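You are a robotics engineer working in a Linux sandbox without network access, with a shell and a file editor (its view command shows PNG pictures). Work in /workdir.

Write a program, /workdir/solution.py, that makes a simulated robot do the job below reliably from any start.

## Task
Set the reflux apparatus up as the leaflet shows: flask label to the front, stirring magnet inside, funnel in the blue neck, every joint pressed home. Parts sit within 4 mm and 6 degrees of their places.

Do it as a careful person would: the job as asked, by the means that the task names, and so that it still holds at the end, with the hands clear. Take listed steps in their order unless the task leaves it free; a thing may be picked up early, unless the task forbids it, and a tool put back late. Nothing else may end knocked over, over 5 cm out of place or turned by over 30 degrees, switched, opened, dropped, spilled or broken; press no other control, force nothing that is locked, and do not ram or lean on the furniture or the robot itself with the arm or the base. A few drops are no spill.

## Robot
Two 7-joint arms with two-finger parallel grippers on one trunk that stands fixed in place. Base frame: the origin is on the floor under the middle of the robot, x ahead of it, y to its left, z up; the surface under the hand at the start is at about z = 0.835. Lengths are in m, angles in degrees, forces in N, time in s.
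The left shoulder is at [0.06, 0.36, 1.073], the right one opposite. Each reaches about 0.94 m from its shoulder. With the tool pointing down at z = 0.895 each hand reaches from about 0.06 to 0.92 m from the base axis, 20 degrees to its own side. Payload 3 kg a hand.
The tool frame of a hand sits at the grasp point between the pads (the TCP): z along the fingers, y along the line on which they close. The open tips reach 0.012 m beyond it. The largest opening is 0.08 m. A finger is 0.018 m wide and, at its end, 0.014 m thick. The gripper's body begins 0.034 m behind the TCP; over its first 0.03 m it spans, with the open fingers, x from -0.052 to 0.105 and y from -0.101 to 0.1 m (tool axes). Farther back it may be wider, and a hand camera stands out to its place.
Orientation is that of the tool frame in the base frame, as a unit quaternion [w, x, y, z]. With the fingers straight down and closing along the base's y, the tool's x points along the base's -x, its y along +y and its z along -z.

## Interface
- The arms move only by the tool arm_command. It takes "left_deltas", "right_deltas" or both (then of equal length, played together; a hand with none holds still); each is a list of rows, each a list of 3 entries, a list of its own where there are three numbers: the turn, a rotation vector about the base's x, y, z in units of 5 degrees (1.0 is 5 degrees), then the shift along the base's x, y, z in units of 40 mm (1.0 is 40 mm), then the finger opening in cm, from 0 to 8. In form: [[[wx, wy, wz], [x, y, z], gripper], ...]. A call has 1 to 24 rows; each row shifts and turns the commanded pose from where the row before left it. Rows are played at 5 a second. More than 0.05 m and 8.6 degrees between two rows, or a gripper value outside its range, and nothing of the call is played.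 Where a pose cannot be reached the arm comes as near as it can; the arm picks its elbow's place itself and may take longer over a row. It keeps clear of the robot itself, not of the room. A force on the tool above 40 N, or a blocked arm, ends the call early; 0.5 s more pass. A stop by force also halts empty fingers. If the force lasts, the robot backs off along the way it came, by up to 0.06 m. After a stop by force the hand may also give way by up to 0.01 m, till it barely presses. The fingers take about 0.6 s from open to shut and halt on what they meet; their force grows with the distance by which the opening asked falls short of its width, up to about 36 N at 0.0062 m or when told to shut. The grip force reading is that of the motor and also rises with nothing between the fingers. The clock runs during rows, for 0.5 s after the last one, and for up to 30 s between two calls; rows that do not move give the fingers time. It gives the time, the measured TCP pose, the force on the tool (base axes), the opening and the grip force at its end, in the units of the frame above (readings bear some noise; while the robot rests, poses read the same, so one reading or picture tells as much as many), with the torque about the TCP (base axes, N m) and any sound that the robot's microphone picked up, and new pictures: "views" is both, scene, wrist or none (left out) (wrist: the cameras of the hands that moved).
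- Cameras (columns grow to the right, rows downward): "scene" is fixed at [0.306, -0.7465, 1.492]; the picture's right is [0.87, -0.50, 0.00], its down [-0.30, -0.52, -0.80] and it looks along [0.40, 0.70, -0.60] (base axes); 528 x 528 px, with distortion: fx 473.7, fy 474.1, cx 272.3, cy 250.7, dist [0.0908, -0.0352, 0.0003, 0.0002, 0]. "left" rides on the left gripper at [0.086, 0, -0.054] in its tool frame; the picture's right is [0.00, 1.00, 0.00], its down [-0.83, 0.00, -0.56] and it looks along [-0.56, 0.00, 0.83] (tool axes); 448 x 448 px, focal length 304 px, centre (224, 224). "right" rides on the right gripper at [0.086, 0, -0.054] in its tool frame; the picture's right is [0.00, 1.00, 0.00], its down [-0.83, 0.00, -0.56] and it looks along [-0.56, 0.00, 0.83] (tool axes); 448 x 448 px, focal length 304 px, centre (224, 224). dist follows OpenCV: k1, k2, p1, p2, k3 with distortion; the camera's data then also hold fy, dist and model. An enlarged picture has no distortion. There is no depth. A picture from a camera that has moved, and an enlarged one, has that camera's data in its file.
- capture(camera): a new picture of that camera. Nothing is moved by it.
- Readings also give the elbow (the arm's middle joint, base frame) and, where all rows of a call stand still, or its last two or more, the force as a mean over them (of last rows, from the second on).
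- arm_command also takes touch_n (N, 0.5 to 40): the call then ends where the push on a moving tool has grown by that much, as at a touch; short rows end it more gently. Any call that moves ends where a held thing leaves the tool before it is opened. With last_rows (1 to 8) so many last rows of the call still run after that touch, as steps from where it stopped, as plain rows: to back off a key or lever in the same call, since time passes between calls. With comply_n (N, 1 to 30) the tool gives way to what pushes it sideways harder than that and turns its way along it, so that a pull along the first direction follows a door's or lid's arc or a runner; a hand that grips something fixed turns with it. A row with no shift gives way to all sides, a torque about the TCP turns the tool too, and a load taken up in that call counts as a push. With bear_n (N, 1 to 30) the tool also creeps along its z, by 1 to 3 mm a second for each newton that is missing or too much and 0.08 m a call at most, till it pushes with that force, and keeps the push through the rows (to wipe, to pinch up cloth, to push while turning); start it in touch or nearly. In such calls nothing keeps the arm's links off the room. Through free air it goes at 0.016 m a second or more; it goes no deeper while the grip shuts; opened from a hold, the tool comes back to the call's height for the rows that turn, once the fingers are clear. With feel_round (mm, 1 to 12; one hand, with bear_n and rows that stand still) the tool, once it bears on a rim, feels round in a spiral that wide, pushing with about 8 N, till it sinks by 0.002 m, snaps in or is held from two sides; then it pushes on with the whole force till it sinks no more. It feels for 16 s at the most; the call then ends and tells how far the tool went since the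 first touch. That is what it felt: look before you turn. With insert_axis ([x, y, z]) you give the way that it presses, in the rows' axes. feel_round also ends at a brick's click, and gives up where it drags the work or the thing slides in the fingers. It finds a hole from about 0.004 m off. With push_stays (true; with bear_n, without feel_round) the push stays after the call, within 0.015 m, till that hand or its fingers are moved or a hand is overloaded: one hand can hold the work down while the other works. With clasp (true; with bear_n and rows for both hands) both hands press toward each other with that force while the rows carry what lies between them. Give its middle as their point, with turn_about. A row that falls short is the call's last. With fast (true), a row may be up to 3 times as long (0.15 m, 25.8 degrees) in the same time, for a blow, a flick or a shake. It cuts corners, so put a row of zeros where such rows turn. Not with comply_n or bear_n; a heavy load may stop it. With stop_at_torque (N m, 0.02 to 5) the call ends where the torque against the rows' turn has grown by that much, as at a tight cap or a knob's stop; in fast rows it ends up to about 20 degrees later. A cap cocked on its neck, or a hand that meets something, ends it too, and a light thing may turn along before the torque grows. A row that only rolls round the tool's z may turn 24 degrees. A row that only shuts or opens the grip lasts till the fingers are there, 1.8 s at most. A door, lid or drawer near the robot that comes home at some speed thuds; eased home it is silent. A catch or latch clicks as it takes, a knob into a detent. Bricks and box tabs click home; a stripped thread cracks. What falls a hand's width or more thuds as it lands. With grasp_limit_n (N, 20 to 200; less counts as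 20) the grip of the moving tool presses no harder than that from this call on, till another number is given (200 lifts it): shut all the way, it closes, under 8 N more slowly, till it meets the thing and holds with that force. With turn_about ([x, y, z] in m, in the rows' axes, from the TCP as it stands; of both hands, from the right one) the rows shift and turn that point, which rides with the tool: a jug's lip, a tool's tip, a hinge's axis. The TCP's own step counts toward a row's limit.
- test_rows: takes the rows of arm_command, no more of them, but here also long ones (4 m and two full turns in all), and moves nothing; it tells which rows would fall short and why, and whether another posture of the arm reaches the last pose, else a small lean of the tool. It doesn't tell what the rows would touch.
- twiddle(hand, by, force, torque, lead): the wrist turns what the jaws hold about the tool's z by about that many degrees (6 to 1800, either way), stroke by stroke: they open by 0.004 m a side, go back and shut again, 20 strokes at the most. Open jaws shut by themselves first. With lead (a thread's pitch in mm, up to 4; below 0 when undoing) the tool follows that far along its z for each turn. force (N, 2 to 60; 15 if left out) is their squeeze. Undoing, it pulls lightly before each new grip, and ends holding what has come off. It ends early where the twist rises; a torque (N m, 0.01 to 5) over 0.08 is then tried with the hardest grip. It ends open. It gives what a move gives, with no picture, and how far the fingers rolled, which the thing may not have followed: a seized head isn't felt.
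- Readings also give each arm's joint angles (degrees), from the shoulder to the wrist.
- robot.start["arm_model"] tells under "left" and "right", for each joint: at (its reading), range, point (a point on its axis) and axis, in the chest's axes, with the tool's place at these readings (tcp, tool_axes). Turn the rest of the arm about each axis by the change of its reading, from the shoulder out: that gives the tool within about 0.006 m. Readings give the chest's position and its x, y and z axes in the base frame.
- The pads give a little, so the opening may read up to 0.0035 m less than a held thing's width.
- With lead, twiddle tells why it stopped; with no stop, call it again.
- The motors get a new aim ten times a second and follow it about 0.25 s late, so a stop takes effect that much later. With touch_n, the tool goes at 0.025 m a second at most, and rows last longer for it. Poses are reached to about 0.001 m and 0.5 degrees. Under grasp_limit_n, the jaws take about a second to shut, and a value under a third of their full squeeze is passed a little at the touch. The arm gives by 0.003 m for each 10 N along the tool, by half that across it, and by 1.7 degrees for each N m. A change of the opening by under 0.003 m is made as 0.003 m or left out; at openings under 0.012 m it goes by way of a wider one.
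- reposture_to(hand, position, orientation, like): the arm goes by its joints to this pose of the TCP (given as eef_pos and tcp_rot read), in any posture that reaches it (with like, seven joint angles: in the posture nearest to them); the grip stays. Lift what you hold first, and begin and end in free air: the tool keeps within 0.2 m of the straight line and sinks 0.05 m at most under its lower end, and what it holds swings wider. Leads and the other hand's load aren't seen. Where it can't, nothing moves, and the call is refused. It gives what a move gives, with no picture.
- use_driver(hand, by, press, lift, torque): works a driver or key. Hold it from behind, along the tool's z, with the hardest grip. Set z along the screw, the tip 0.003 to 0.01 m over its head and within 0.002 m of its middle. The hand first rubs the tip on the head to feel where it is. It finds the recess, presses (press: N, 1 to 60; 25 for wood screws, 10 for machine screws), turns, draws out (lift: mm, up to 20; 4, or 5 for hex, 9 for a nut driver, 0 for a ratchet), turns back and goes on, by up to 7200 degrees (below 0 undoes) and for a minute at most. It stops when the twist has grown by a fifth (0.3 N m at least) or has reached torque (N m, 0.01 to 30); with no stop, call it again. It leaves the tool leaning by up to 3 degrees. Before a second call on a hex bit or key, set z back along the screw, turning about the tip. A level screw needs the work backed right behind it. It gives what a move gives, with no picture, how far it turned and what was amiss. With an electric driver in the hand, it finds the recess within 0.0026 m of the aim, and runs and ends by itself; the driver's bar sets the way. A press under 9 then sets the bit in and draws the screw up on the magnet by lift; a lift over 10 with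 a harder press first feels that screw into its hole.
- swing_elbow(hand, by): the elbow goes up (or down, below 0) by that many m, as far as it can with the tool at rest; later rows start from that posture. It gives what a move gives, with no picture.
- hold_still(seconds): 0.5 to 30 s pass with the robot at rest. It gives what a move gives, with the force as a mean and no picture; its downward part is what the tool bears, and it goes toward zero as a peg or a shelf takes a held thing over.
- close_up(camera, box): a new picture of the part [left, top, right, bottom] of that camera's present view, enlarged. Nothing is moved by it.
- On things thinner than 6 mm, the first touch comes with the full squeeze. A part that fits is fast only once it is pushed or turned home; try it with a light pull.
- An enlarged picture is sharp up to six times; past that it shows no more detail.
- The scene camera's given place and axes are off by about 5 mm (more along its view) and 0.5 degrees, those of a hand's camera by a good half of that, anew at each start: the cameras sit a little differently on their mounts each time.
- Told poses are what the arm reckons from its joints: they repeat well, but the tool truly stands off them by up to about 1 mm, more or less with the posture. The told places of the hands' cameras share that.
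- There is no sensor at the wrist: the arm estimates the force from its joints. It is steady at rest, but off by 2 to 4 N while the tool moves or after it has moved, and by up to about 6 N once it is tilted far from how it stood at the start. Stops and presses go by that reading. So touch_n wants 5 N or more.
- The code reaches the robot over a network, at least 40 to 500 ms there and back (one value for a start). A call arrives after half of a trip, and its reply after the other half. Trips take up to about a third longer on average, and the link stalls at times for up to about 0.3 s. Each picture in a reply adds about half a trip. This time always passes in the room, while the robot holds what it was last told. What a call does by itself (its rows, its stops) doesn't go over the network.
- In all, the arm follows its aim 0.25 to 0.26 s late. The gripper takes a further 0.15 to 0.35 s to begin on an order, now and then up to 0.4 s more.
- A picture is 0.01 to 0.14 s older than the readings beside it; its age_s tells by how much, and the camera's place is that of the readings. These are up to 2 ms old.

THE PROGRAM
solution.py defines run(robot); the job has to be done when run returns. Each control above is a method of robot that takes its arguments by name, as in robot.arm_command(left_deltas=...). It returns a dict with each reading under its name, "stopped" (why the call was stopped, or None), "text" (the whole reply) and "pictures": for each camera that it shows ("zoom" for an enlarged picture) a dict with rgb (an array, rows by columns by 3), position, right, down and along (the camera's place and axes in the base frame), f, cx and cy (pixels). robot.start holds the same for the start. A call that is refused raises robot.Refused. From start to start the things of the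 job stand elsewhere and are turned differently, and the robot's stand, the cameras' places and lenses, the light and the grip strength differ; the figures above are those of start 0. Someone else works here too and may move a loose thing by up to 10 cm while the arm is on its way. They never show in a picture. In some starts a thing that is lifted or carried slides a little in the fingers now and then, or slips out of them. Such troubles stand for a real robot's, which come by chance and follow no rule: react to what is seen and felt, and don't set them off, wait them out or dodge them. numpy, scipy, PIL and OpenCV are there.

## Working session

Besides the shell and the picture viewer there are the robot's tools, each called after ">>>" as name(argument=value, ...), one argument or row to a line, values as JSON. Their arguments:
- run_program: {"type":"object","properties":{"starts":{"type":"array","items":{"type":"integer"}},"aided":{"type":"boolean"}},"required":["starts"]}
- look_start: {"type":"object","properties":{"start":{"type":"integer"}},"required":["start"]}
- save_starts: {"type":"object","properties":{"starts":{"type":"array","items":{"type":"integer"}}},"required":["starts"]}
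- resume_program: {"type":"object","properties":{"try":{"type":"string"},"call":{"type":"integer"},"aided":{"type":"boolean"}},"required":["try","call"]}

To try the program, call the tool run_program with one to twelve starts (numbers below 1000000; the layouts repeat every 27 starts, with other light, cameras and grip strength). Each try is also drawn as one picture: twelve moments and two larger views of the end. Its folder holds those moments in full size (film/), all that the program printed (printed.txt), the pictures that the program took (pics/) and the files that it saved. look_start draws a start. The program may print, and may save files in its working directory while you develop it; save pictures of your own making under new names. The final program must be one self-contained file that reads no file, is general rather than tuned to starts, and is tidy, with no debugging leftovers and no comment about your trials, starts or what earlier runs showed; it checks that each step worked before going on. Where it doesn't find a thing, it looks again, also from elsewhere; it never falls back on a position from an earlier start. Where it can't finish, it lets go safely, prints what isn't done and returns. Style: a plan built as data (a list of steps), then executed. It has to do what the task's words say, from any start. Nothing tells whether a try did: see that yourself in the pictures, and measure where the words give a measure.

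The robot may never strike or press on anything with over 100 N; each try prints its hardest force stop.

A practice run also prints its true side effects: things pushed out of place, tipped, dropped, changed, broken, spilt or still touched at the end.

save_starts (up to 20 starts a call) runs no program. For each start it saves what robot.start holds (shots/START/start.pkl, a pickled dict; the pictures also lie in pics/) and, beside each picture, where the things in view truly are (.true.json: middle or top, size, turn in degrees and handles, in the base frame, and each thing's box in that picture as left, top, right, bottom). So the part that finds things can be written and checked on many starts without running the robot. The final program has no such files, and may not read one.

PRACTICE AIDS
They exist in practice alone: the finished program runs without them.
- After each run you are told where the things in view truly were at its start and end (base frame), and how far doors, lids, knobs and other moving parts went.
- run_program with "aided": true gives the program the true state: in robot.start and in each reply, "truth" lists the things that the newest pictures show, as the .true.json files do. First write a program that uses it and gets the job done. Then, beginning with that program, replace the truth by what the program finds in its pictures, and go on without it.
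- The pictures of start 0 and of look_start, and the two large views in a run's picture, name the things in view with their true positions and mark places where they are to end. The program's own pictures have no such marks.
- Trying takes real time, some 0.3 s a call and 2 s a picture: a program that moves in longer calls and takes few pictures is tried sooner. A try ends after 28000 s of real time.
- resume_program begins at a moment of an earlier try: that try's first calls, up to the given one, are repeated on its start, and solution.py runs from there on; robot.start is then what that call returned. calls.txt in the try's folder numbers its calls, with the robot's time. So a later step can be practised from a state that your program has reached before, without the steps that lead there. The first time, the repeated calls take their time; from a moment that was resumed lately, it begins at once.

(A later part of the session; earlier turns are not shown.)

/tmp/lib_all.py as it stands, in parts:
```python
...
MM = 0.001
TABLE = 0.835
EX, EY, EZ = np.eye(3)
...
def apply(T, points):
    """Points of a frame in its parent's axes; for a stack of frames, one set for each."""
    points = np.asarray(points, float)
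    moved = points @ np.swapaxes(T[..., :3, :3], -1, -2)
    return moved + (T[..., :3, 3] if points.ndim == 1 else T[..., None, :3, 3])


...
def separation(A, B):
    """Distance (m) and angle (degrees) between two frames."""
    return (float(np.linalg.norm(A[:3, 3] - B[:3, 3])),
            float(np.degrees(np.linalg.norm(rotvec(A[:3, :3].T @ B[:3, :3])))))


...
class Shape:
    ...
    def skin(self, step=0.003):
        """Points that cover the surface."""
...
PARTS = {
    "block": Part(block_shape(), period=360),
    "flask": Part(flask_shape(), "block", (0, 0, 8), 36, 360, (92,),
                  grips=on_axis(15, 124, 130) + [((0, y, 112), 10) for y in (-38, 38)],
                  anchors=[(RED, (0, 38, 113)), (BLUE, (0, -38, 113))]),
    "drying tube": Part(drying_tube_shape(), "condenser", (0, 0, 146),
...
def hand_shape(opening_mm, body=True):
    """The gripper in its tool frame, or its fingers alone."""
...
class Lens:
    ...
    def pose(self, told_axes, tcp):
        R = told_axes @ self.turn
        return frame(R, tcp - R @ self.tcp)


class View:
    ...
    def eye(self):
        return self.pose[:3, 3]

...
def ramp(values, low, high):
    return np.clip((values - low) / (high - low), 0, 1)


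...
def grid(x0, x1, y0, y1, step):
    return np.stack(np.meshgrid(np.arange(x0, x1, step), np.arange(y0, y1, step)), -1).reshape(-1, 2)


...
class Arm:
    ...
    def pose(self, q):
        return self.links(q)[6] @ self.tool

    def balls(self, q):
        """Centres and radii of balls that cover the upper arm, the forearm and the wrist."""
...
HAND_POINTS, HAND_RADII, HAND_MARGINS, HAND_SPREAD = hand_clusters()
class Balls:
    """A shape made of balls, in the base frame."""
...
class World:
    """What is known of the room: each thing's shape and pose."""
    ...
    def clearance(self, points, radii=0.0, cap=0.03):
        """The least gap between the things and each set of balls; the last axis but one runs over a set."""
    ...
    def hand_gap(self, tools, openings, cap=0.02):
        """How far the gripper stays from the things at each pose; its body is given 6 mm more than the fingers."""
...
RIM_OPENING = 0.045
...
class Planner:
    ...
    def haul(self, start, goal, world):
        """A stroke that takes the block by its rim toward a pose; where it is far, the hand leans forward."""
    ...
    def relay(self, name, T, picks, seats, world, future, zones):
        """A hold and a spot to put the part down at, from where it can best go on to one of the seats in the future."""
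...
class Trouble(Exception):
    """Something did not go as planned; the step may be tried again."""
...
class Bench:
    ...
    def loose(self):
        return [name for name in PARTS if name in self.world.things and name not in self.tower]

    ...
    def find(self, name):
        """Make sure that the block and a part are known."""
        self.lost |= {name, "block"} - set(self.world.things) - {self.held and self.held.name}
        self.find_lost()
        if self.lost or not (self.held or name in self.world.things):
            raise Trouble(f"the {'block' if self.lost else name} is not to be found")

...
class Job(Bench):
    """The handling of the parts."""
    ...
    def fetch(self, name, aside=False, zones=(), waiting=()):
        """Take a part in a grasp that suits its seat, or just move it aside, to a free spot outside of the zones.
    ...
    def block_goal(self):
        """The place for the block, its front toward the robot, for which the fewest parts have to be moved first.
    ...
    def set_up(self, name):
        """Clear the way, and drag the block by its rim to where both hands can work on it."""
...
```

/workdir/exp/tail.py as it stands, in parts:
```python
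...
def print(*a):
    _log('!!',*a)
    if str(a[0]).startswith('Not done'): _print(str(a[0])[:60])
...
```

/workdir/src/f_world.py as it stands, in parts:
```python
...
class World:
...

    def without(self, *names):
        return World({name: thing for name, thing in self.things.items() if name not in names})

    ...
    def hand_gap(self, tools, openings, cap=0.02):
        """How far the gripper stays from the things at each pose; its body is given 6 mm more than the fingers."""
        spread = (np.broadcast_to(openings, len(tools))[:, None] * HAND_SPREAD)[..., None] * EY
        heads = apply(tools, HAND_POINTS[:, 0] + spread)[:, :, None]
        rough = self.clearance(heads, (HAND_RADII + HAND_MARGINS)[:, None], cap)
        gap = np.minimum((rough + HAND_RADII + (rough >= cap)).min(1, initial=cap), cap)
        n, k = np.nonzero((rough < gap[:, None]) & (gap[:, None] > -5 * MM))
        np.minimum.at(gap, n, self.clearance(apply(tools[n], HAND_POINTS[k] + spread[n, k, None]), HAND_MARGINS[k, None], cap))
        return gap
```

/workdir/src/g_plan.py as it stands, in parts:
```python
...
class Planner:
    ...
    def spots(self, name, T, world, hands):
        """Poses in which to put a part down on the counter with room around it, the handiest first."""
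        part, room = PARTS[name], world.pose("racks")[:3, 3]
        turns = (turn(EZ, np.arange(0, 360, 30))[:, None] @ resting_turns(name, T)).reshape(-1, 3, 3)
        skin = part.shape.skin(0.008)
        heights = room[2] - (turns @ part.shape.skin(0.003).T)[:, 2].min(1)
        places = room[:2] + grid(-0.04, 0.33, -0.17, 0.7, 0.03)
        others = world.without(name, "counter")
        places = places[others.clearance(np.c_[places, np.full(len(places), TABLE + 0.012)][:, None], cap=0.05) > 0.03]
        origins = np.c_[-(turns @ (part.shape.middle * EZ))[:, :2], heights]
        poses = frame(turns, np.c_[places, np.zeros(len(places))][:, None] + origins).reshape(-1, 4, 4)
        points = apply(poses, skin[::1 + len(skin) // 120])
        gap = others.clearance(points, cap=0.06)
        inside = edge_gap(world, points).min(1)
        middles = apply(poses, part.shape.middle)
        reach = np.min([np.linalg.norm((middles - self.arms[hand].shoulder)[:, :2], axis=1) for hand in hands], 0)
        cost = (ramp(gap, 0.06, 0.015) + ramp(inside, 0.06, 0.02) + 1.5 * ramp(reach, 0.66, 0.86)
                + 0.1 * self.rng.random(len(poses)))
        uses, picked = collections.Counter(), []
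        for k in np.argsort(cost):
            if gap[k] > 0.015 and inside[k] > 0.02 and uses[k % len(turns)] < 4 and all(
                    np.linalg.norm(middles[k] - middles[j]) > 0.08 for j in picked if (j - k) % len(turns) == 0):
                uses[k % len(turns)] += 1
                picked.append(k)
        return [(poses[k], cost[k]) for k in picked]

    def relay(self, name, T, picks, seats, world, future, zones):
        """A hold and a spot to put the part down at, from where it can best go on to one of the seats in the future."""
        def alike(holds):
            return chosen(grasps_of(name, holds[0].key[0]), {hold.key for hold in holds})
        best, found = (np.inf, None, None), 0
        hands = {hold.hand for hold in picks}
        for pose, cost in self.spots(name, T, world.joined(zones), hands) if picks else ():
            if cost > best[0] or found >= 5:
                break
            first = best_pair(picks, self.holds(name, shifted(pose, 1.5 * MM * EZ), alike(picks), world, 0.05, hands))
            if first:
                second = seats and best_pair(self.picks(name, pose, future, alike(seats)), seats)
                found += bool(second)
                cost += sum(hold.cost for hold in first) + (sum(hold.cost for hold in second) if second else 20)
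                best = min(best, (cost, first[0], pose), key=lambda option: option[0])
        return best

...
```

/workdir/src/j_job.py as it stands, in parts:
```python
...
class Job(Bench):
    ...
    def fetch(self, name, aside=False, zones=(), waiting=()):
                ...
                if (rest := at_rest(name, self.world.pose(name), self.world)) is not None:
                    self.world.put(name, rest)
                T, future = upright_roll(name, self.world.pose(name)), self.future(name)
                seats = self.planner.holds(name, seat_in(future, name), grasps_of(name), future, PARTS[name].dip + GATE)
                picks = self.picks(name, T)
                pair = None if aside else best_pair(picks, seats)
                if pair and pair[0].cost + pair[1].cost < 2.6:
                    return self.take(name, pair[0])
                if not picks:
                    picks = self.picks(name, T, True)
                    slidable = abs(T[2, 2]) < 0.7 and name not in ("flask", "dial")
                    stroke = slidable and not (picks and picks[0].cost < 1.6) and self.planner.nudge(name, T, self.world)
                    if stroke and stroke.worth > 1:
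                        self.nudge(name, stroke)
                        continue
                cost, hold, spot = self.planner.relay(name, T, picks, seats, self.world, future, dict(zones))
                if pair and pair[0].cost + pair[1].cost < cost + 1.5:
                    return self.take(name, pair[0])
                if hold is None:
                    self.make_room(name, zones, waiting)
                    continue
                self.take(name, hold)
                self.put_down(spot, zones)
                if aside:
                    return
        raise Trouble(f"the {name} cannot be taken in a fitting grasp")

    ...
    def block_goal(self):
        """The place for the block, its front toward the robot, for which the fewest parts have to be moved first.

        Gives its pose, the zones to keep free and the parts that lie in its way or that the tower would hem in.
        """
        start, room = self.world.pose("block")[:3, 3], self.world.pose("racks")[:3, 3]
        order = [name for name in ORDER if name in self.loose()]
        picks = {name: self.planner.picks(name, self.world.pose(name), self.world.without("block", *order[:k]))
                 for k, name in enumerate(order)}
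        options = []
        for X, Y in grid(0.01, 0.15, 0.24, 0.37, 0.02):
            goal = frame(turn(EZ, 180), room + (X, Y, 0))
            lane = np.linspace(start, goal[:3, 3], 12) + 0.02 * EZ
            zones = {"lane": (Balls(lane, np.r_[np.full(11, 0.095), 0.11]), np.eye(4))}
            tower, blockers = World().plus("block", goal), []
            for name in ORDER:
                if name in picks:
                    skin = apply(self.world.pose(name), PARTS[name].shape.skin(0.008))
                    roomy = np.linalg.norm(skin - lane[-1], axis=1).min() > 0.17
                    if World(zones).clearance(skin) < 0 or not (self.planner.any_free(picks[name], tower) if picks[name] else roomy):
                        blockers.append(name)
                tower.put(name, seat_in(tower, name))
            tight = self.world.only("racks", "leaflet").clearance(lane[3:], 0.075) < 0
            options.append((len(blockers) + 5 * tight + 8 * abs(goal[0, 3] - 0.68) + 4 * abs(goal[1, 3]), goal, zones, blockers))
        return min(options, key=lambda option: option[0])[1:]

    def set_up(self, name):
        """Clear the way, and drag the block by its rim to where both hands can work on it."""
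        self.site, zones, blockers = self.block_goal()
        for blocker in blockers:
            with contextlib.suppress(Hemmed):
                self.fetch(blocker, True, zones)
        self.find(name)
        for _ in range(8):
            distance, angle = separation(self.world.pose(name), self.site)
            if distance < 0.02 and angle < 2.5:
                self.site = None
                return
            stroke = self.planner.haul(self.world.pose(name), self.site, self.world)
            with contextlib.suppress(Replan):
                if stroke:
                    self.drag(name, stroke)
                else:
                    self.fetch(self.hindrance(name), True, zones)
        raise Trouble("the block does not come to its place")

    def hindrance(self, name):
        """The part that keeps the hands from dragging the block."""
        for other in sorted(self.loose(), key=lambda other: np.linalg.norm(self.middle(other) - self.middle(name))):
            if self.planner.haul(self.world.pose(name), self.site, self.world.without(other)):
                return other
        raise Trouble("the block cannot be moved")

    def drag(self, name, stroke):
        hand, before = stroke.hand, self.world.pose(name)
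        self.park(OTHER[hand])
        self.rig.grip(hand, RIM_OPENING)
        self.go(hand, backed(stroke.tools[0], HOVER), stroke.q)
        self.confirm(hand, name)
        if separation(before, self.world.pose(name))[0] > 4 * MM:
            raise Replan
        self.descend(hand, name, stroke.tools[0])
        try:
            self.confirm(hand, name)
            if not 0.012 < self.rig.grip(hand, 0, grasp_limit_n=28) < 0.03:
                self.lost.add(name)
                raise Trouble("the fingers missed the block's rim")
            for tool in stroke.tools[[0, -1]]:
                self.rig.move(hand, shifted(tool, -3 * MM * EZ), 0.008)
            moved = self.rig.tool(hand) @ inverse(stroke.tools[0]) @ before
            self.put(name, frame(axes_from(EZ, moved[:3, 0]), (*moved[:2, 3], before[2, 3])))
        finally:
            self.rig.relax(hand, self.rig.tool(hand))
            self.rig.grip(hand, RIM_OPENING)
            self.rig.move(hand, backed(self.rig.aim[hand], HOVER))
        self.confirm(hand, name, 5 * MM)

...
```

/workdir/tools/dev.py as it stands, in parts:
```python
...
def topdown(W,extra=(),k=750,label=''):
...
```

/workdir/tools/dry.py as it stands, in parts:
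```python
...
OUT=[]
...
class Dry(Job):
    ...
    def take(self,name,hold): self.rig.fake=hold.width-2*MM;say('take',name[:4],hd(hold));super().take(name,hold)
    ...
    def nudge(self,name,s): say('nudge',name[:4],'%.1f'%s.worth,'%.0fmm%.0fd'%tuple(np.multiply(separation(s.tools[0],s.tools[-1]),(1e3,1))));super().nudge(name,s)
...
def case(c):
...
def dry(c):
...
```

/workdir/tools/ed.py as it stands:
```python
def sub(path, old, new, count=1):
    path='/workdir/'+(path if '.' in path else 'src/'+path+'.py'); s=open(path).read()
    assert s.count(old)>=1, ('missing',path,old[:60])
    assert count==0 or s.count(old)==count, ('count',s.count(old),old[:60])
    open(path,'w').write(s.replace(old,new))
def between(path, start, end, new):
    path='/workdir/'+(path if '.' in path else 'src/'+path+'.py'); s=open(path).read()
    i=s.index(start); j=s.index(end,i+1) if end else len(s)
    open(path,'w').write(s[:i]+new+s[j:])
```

View /tmp/m.png

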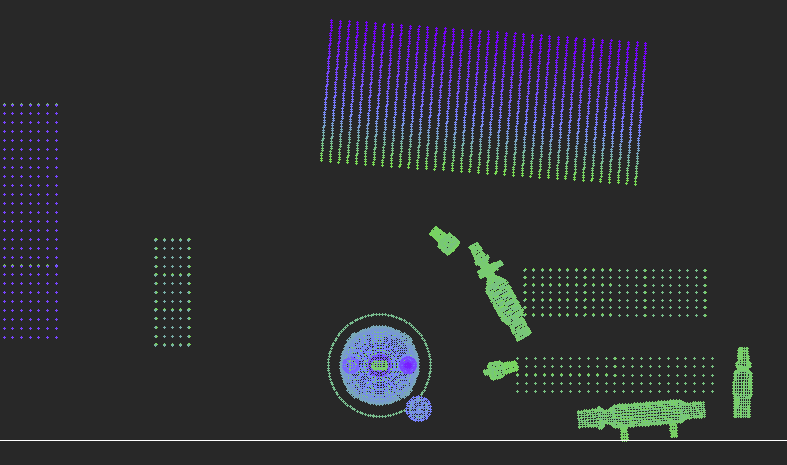

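```bash
cd /workdir; cat > /tmp/e.py <<'E'
exec(open('tools/ed.py').read())
sub('g_plan','''        places = room[:2] + grid(-0.04, 0.33, -0.17, 0.7, 0.03)
''','''        places = room[:2] + grid(-0.04, 0.33, -0.17, 0.7, 0.025)
        reach = np.min([np.linalg.norm(places - self.arms[hand].shoulder[:2], axis=1) for hand in hands], 0)
''')
sub('g_plan','''        places = places[others.clearance(np.c_[places, np.full(len(places), TABLE + 0.012)][:, None], cap=0.05) > 0.03]
''','''        free = others.clearance(np.c_[places, np.full(len(places), TABLE + 0.012)][:, None], cap=0.05) > 0.025
        places, reach = places[free & (reach < 0.87)], reach[free & (reach < 0.87)]
''')
sub('g_plan','''        reach = np.min([np.linalg.norm((middles - self.arms[hand].shoulder)[:, :2], axis=1) for hand in hands], 0)
        cost = (ramp(gap, 0.06, 0.015) + ramp(inside, 0.06, 0.02) + 1.5 * ramp(reach, 0.66, 0.86)
''','''        cost = (ramp(gap, 0.06, 0.012) + ramp(inside, 0.06, 0.02) + 1.5 * ramp(reach, 0.68, 0.87).repeat(len(turns))
''')
sub('g_plan','''            if gap[k] > 0.015 and inside[k] > 0.02 and uses[k % len(turns)] < 4 and all(
                    np.linalg.norm(middles[k] - middles[j]) > 0.08 for''','''            if gap[k] > 0.012 and inside[k] > 0.02 and uses[k % len(turns)] < 6 and all(
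                    np.linalg.norm(middles[k] - middles[j]) > 0.06 for''')
sub('g_plan','''                cost += sum(hold.cost for hold in first) + (sum(hold.cost for hold in second) if second else 20)
''','''                cost += sum(hold.cost for hold in (*first, *(second or ())))
                if not second:
                    cost += 8 + min([12, *(hold.cost for hold in self.picks(name, pose, future))])
''')
sub('j_job','''                if not picks:
                    picks = self.picks(name, T, True)
                    slidable = abs(T[2, 2]) < 0.7 and name not in ("flask", "dial")
                    stroke = slidable and not (picks and picks[0].cost < 1.6) and self.planner.nudge(name, T, self.world)
                    if stroke and stroke.worth > 1:
                        self.nudge(name, stroke)
                        continue
                cost, hold, spot = self.planner.relay(name, T, picks, seats, self.world, future, dict(zones))
                if pair and pair[0].cost + pair[1].cost < cost + 1.5:
                    return self.take(name, pair[0])
''','''                hemmed, picks = not picks, picks or self.picks(name, T, True)
                cost, hold, spot = self.planner.relay(name, T, picks, seats, self.world, future, dict(zones))
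                if pair and pair[0].cost + pair[1].cost < cost + 1.5:
                    return self.take(name, pair[0])
                slidable = abs(T[2, 2]) < 0.7 and name not in ("flask", "dial")
                if hemmed and slidable and (cost > 8 or hold.cost > 1.6):
                    stroke = self.planner.nudge(name, T, self.world)
                    if stroke and stroke.worth > 1:
                        self.nudge(name, stroke)
                        continue
''')
E
python3 /tmp/e.py; cat > /tmp/t.py <<'E'
exec(open('/workdir/tools/dry.py').read())
j,k=case('034_start4/ck_78.pkl')
H=Job.hindrance
def hind(self,name):
    r=H(self,name);print(OUT,r)
    if r!='thermometer':
        pickle.dump(dict(k=1,tower=j.tower,site=j.site,poses={n:T for n,(s,T) in j.world.things.items()}),open('/workdir/runs/dry/far.pkl','wb'))
        cv2.imwrite('/tmp/m.png',topdown(j.world,[(PARTS['block'].shape,j.site)]));raise SystemExit
    return r
Job.hindrance=hind
j.set_up('block');print(OUT)
E
export OMP_NUM_THREADS=1; (timeout 570 python3 -W ignore tools/dry.py -f dry/034_start8_ck_284.pkl_8.pkl > /tmp/d1.txt 2>&1 &) ; sleep 2; timeout 500 python3 -W ignore /tmp/t.py; cat /tmp/d1.txt
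```

```text
Traceback (most recent call last):
  File "/tmp/t.py", line 11, in <module>
    j.set_up('block');print(OUT)
    ~~~~~~~~^^^^^^^^^
  File "/tmp/lib_all.py", line 2755, in set_up
    self.fetch(self.hindrance(name), True, zones)
               ~~~~~~~~~~~~~~^^^^^^
  File "/tmp/t.py", line 5, in hind
    r=H(self,name);print(OUT,r)
  File "/tmp/lib_all.py", line 2763, in hindrance
    raise Trouble("the block cannot be moved")
x.Trouble: the block cannot be moved
```

View /tmp/m.png

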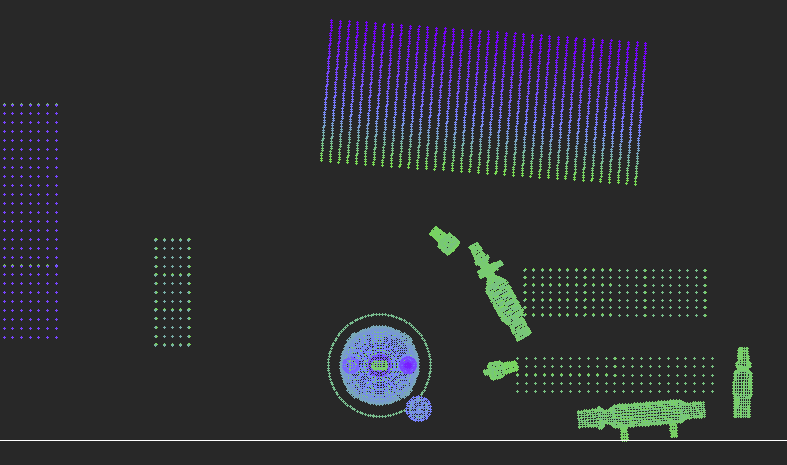

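```bash
cd /workdir; cat > /tmp/t.py <<'E'
exec(open('/workdir/tools/dry.py').read())
j,k=case('034_start4/ck_78.pkl')
def hind(self,name):
    print(OUT,j.site[:3,3])
    pickle.dump(dict(k=1,tower=j.tower,site=j.site,poses={n:T for n,(s,T) in j.world.things.items()}),open('/workdir/runs/dry/far.pkl','wb'))
    cv2.imwrite('/tmp/m.png',topdown(j.world,[(PARTS['block'].shape,j.site)]));raise SystemExit
Job.hindrance=hind
j.set_up('block');print(OUT)
E
export OMP_NUM_THREADS=1; timeout 500 python3 -W ignore /tmp/t.py; cat /tmp/d1.txt
```

```text
['take flas l63/0.2', 'put', 'take cond r6/0.4', 'put'] [ 0.755 -0.031  0.835]
dry/034_start8_ck_284.pkl_8.pkl OK 59s | take funn r22/0.5S put take funn r31/1.4 >r60/0.6 | stop r43/0.5>r30/0.2 | take cond l22/1.4S put take cond l20/0.9 >l90/0.1 | dryi r0/0.4>r90/0.0 | bung r2/0.2>r75/0.2 |
```

View /tmp/m.png

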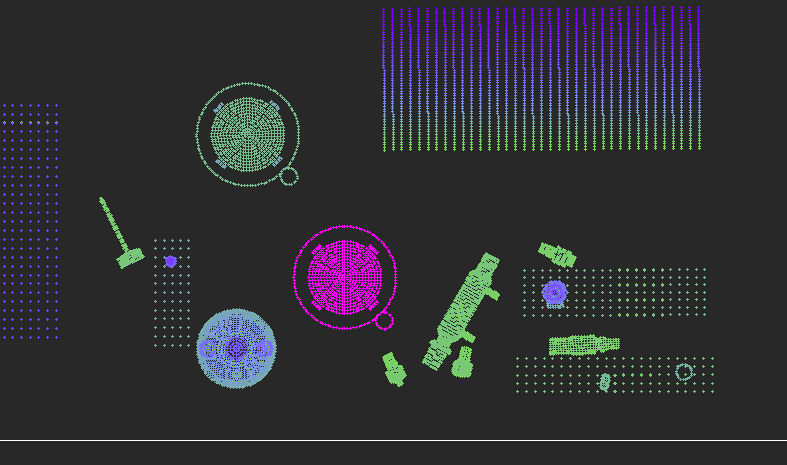

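```bash
cd /workdir; cat > /tmp/e.py <<'E'
exec(open('tools/ed.py').read())
between('j_job','    def set_up(self, name):','        hand, before = stroke.hand, self.world.pose(name)','''    def set_up(self, name):
        """Clear the way for the block and the arm, and drag the block by its rim to where both hands can work on it."""
        self.site, zones, blockers = self.block_goal()
        strokes = (self.planner.haul(self.world.pose(name), self.site, self.world.without(*gone))
                   for gone in (blockers, self.loose()))
        for stroke in itertools.islice(filter(None, strokes), 1):
            sweep = {"arm": (Balls(*self.rig.arms[stroke.hand].balls(stroke.q)), np.eye(4)),
                     "hand": (hand_shape(round(RIM_OPENING / MM)), stroke.tools[0])}
            blockers += [other for other in self.loose()
                         if other not in blockers and World(sweep).clearance(self.world.skin(other)) < 4 * MM]
            zones.update(sweep)
        for blocker in blockers:
            with contextlib.suppress(Hemmed):
                self.fetch(blocker, True, zones)
        self.find(name)
        for _ in range(6):
            distance, angle = separation(self.world.pose(name), self.site)
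            if distance < 0.02 and angle < 2.5:
                self.site = None
                return
            with contextlib.suppress(Replan):
                self.drag(name, self.planner.haul(self.world.pose(name), self.site, self.world))
        raise Trouble("the block does not come to its place")

    def drag(self, name, stroke):
        if stroke is None:
            raise Trouble("the block cannot be moved")
''')
sub('j_job','skin = apply(self.world.pose(name), PARTS[name].shape.skin(0.008))','skin = self.world.skin(name)')
sub('f_world','''    def without(self''','''    def skin(self, name):
        return apply(self.pose(name), self.things[name][0].skin(0.008))

    def without(self''')
E
python3 /tmp/e.py; export OMP_NUM_THREADS=1; (timeout 570 python3 -W ignore tools/dry.py -f r2 g8 > /tmp/d1.txt 2>&1 &) ; sleep 2; timeout 560 python3 -W ignore tools/dry.py -f 034_start4/ck_78.pkl g9; cat /tmp/d1.txt
```

```text
034_start4/ck_78.pkl OK 140s | take flas r49/0.2 put take cond r6/0.4 put take ther r89/0.5 put dragl28 229mm2d | flas r45/0.2>r45/0.0 | take dial l0/0.9S put take dial l17/0.2 >l75/0.0 | magn r0/1.0>r5/0.1 | take funn r75/0.5 put nudge adap 2.0 10mm60d take adap r0/0.5 >r90/0.4 | slee r0/0.3>r0/0.1 | ther r2/0.9>r90/0.0 | funn l30/0.3>l60/0.0 | stop l43/0.2>l30/0.2 | cond r6/0.5>r90/0.0 | nudge dryi 2.0 110mm0d take dryi r0/0.3 >r90/0.0 | bung l47/0.2>l30/0.1 |
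g9 OK 83s | take dial l2/0.3 put dragr1 83mm90d | flas r49/0.2>r45/0.0 | dial l17/0.2>l75/0.0 | magn r0/1.0>r0/0.0 | adap r0/1.1>r90/0.4 | slee r0/0.3>r0/0.1 | ther l16/0.0>l15/0.0 | take funn r5/0.5 put take funn r45/0.4 >r45/0.0 | nudge stop 2.0 20mm45d take stop r2/0.3 >r75/0.3 | take cond r17/0.6 put take cond r17/0.4 >r75/0.0 | nudge dryi 2.0 90mm0d take dryi r0/0.6 >r90/0.0 | bung r2/0.2>r75/0.2 |
```

```bash
cd /workdir; cat > /tmp/e.py <<'E'
exec(open('tools/ed.py').read())
sub('f_world','''        spread = (np.broadcast_to(openings, len(tools))[:, None] * HAND_SPREAD)[..., None] * EY
''','''        openings = np.broadcast_to(openings, len(tools))
        if len(tools) > 400:
            return np.concatenate([self.hand_gap(tools[k:k + 400], openings[k:k + 400], cap) for k in range(0, len(tools), 400)])
        spread = (openings[:, None] * HAND_SPREAD)[..., None] * EY
''')
E
python3 /tmp/e.py; cat /tmp/d1.txt | tail -1 | cut -c1-600; time OMP_NUM_THREADS=1 python3 -W ignore /tmp/t.py; cat tools/build.py
```

```text
r2 OK 258s | nudge funn 2.0 10mm45d take funn r0/0.3 put !Hemmed the fingers cannot get at the stopper take flas l0/0.1 put nudge bung 1.9 30mm45d take bung l13/0.4 put dragl0 90mm82d | flas l0/0.1>l0/0.0 | take dial l20/0.8 put take dial l2/0.3 >l90/0.0 | magn r0/1.2>r0/0.0 | adap r0/1.3>r90/0.4 | slee r0/0.3>r0/0.1 | ther l15/0.0>l15/0.0 | take funn r15/1.2 put take funn l15/0.2 >l75/0.0 | stop r32/1.0>r105/0.3 | take cond l20/0.4S put take cond r45/0.7 >r45/0.0 | dryi l45/1.0>l45/0.0 | bung l0/0.3>l90/0.2 |
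load 98 98
case 99 99
grasps flask 1000 139 110
grasps drying tube 1704 139 108
grasps thermometer 2160 139 109
grasps bung 3240 139 117
grasps stopper 3240 139 108
grasps sleeve 2160 139 112
grasps condenser 1474 146 117
grasps funnel 1464 146 108
grasps adaptor 2160 146 122
grasps dial 2160 148 134
grasps magnet 720 148 134
goal 150 136
spots 242 157
nudge 242 157
#!/usr/bin/env python3
"""build.py [tail files...]: solution.py = src/*.py + tails"""
import glob,sys
s=''.join(open(f).read() for f in sorted(glob.glob('/workdir/src/*.py')))
for t in sys.argv[1:]: s+='\n\n'+open(t).read()
open('/workdir/solution.py','w').write(s)
compile(s,'solution.py','exec'); print(len(s.splitlines()),'lines')
real	0m36.444s
user	0m33.671s
sys	0m1.936s
```

```bash
cd /workdir; pkill -f dry.py; rm -f resume.txt; python3 tools/build.py exp/tail.py; cp -r src src_bak_0725
```

```text
2956 lines
```

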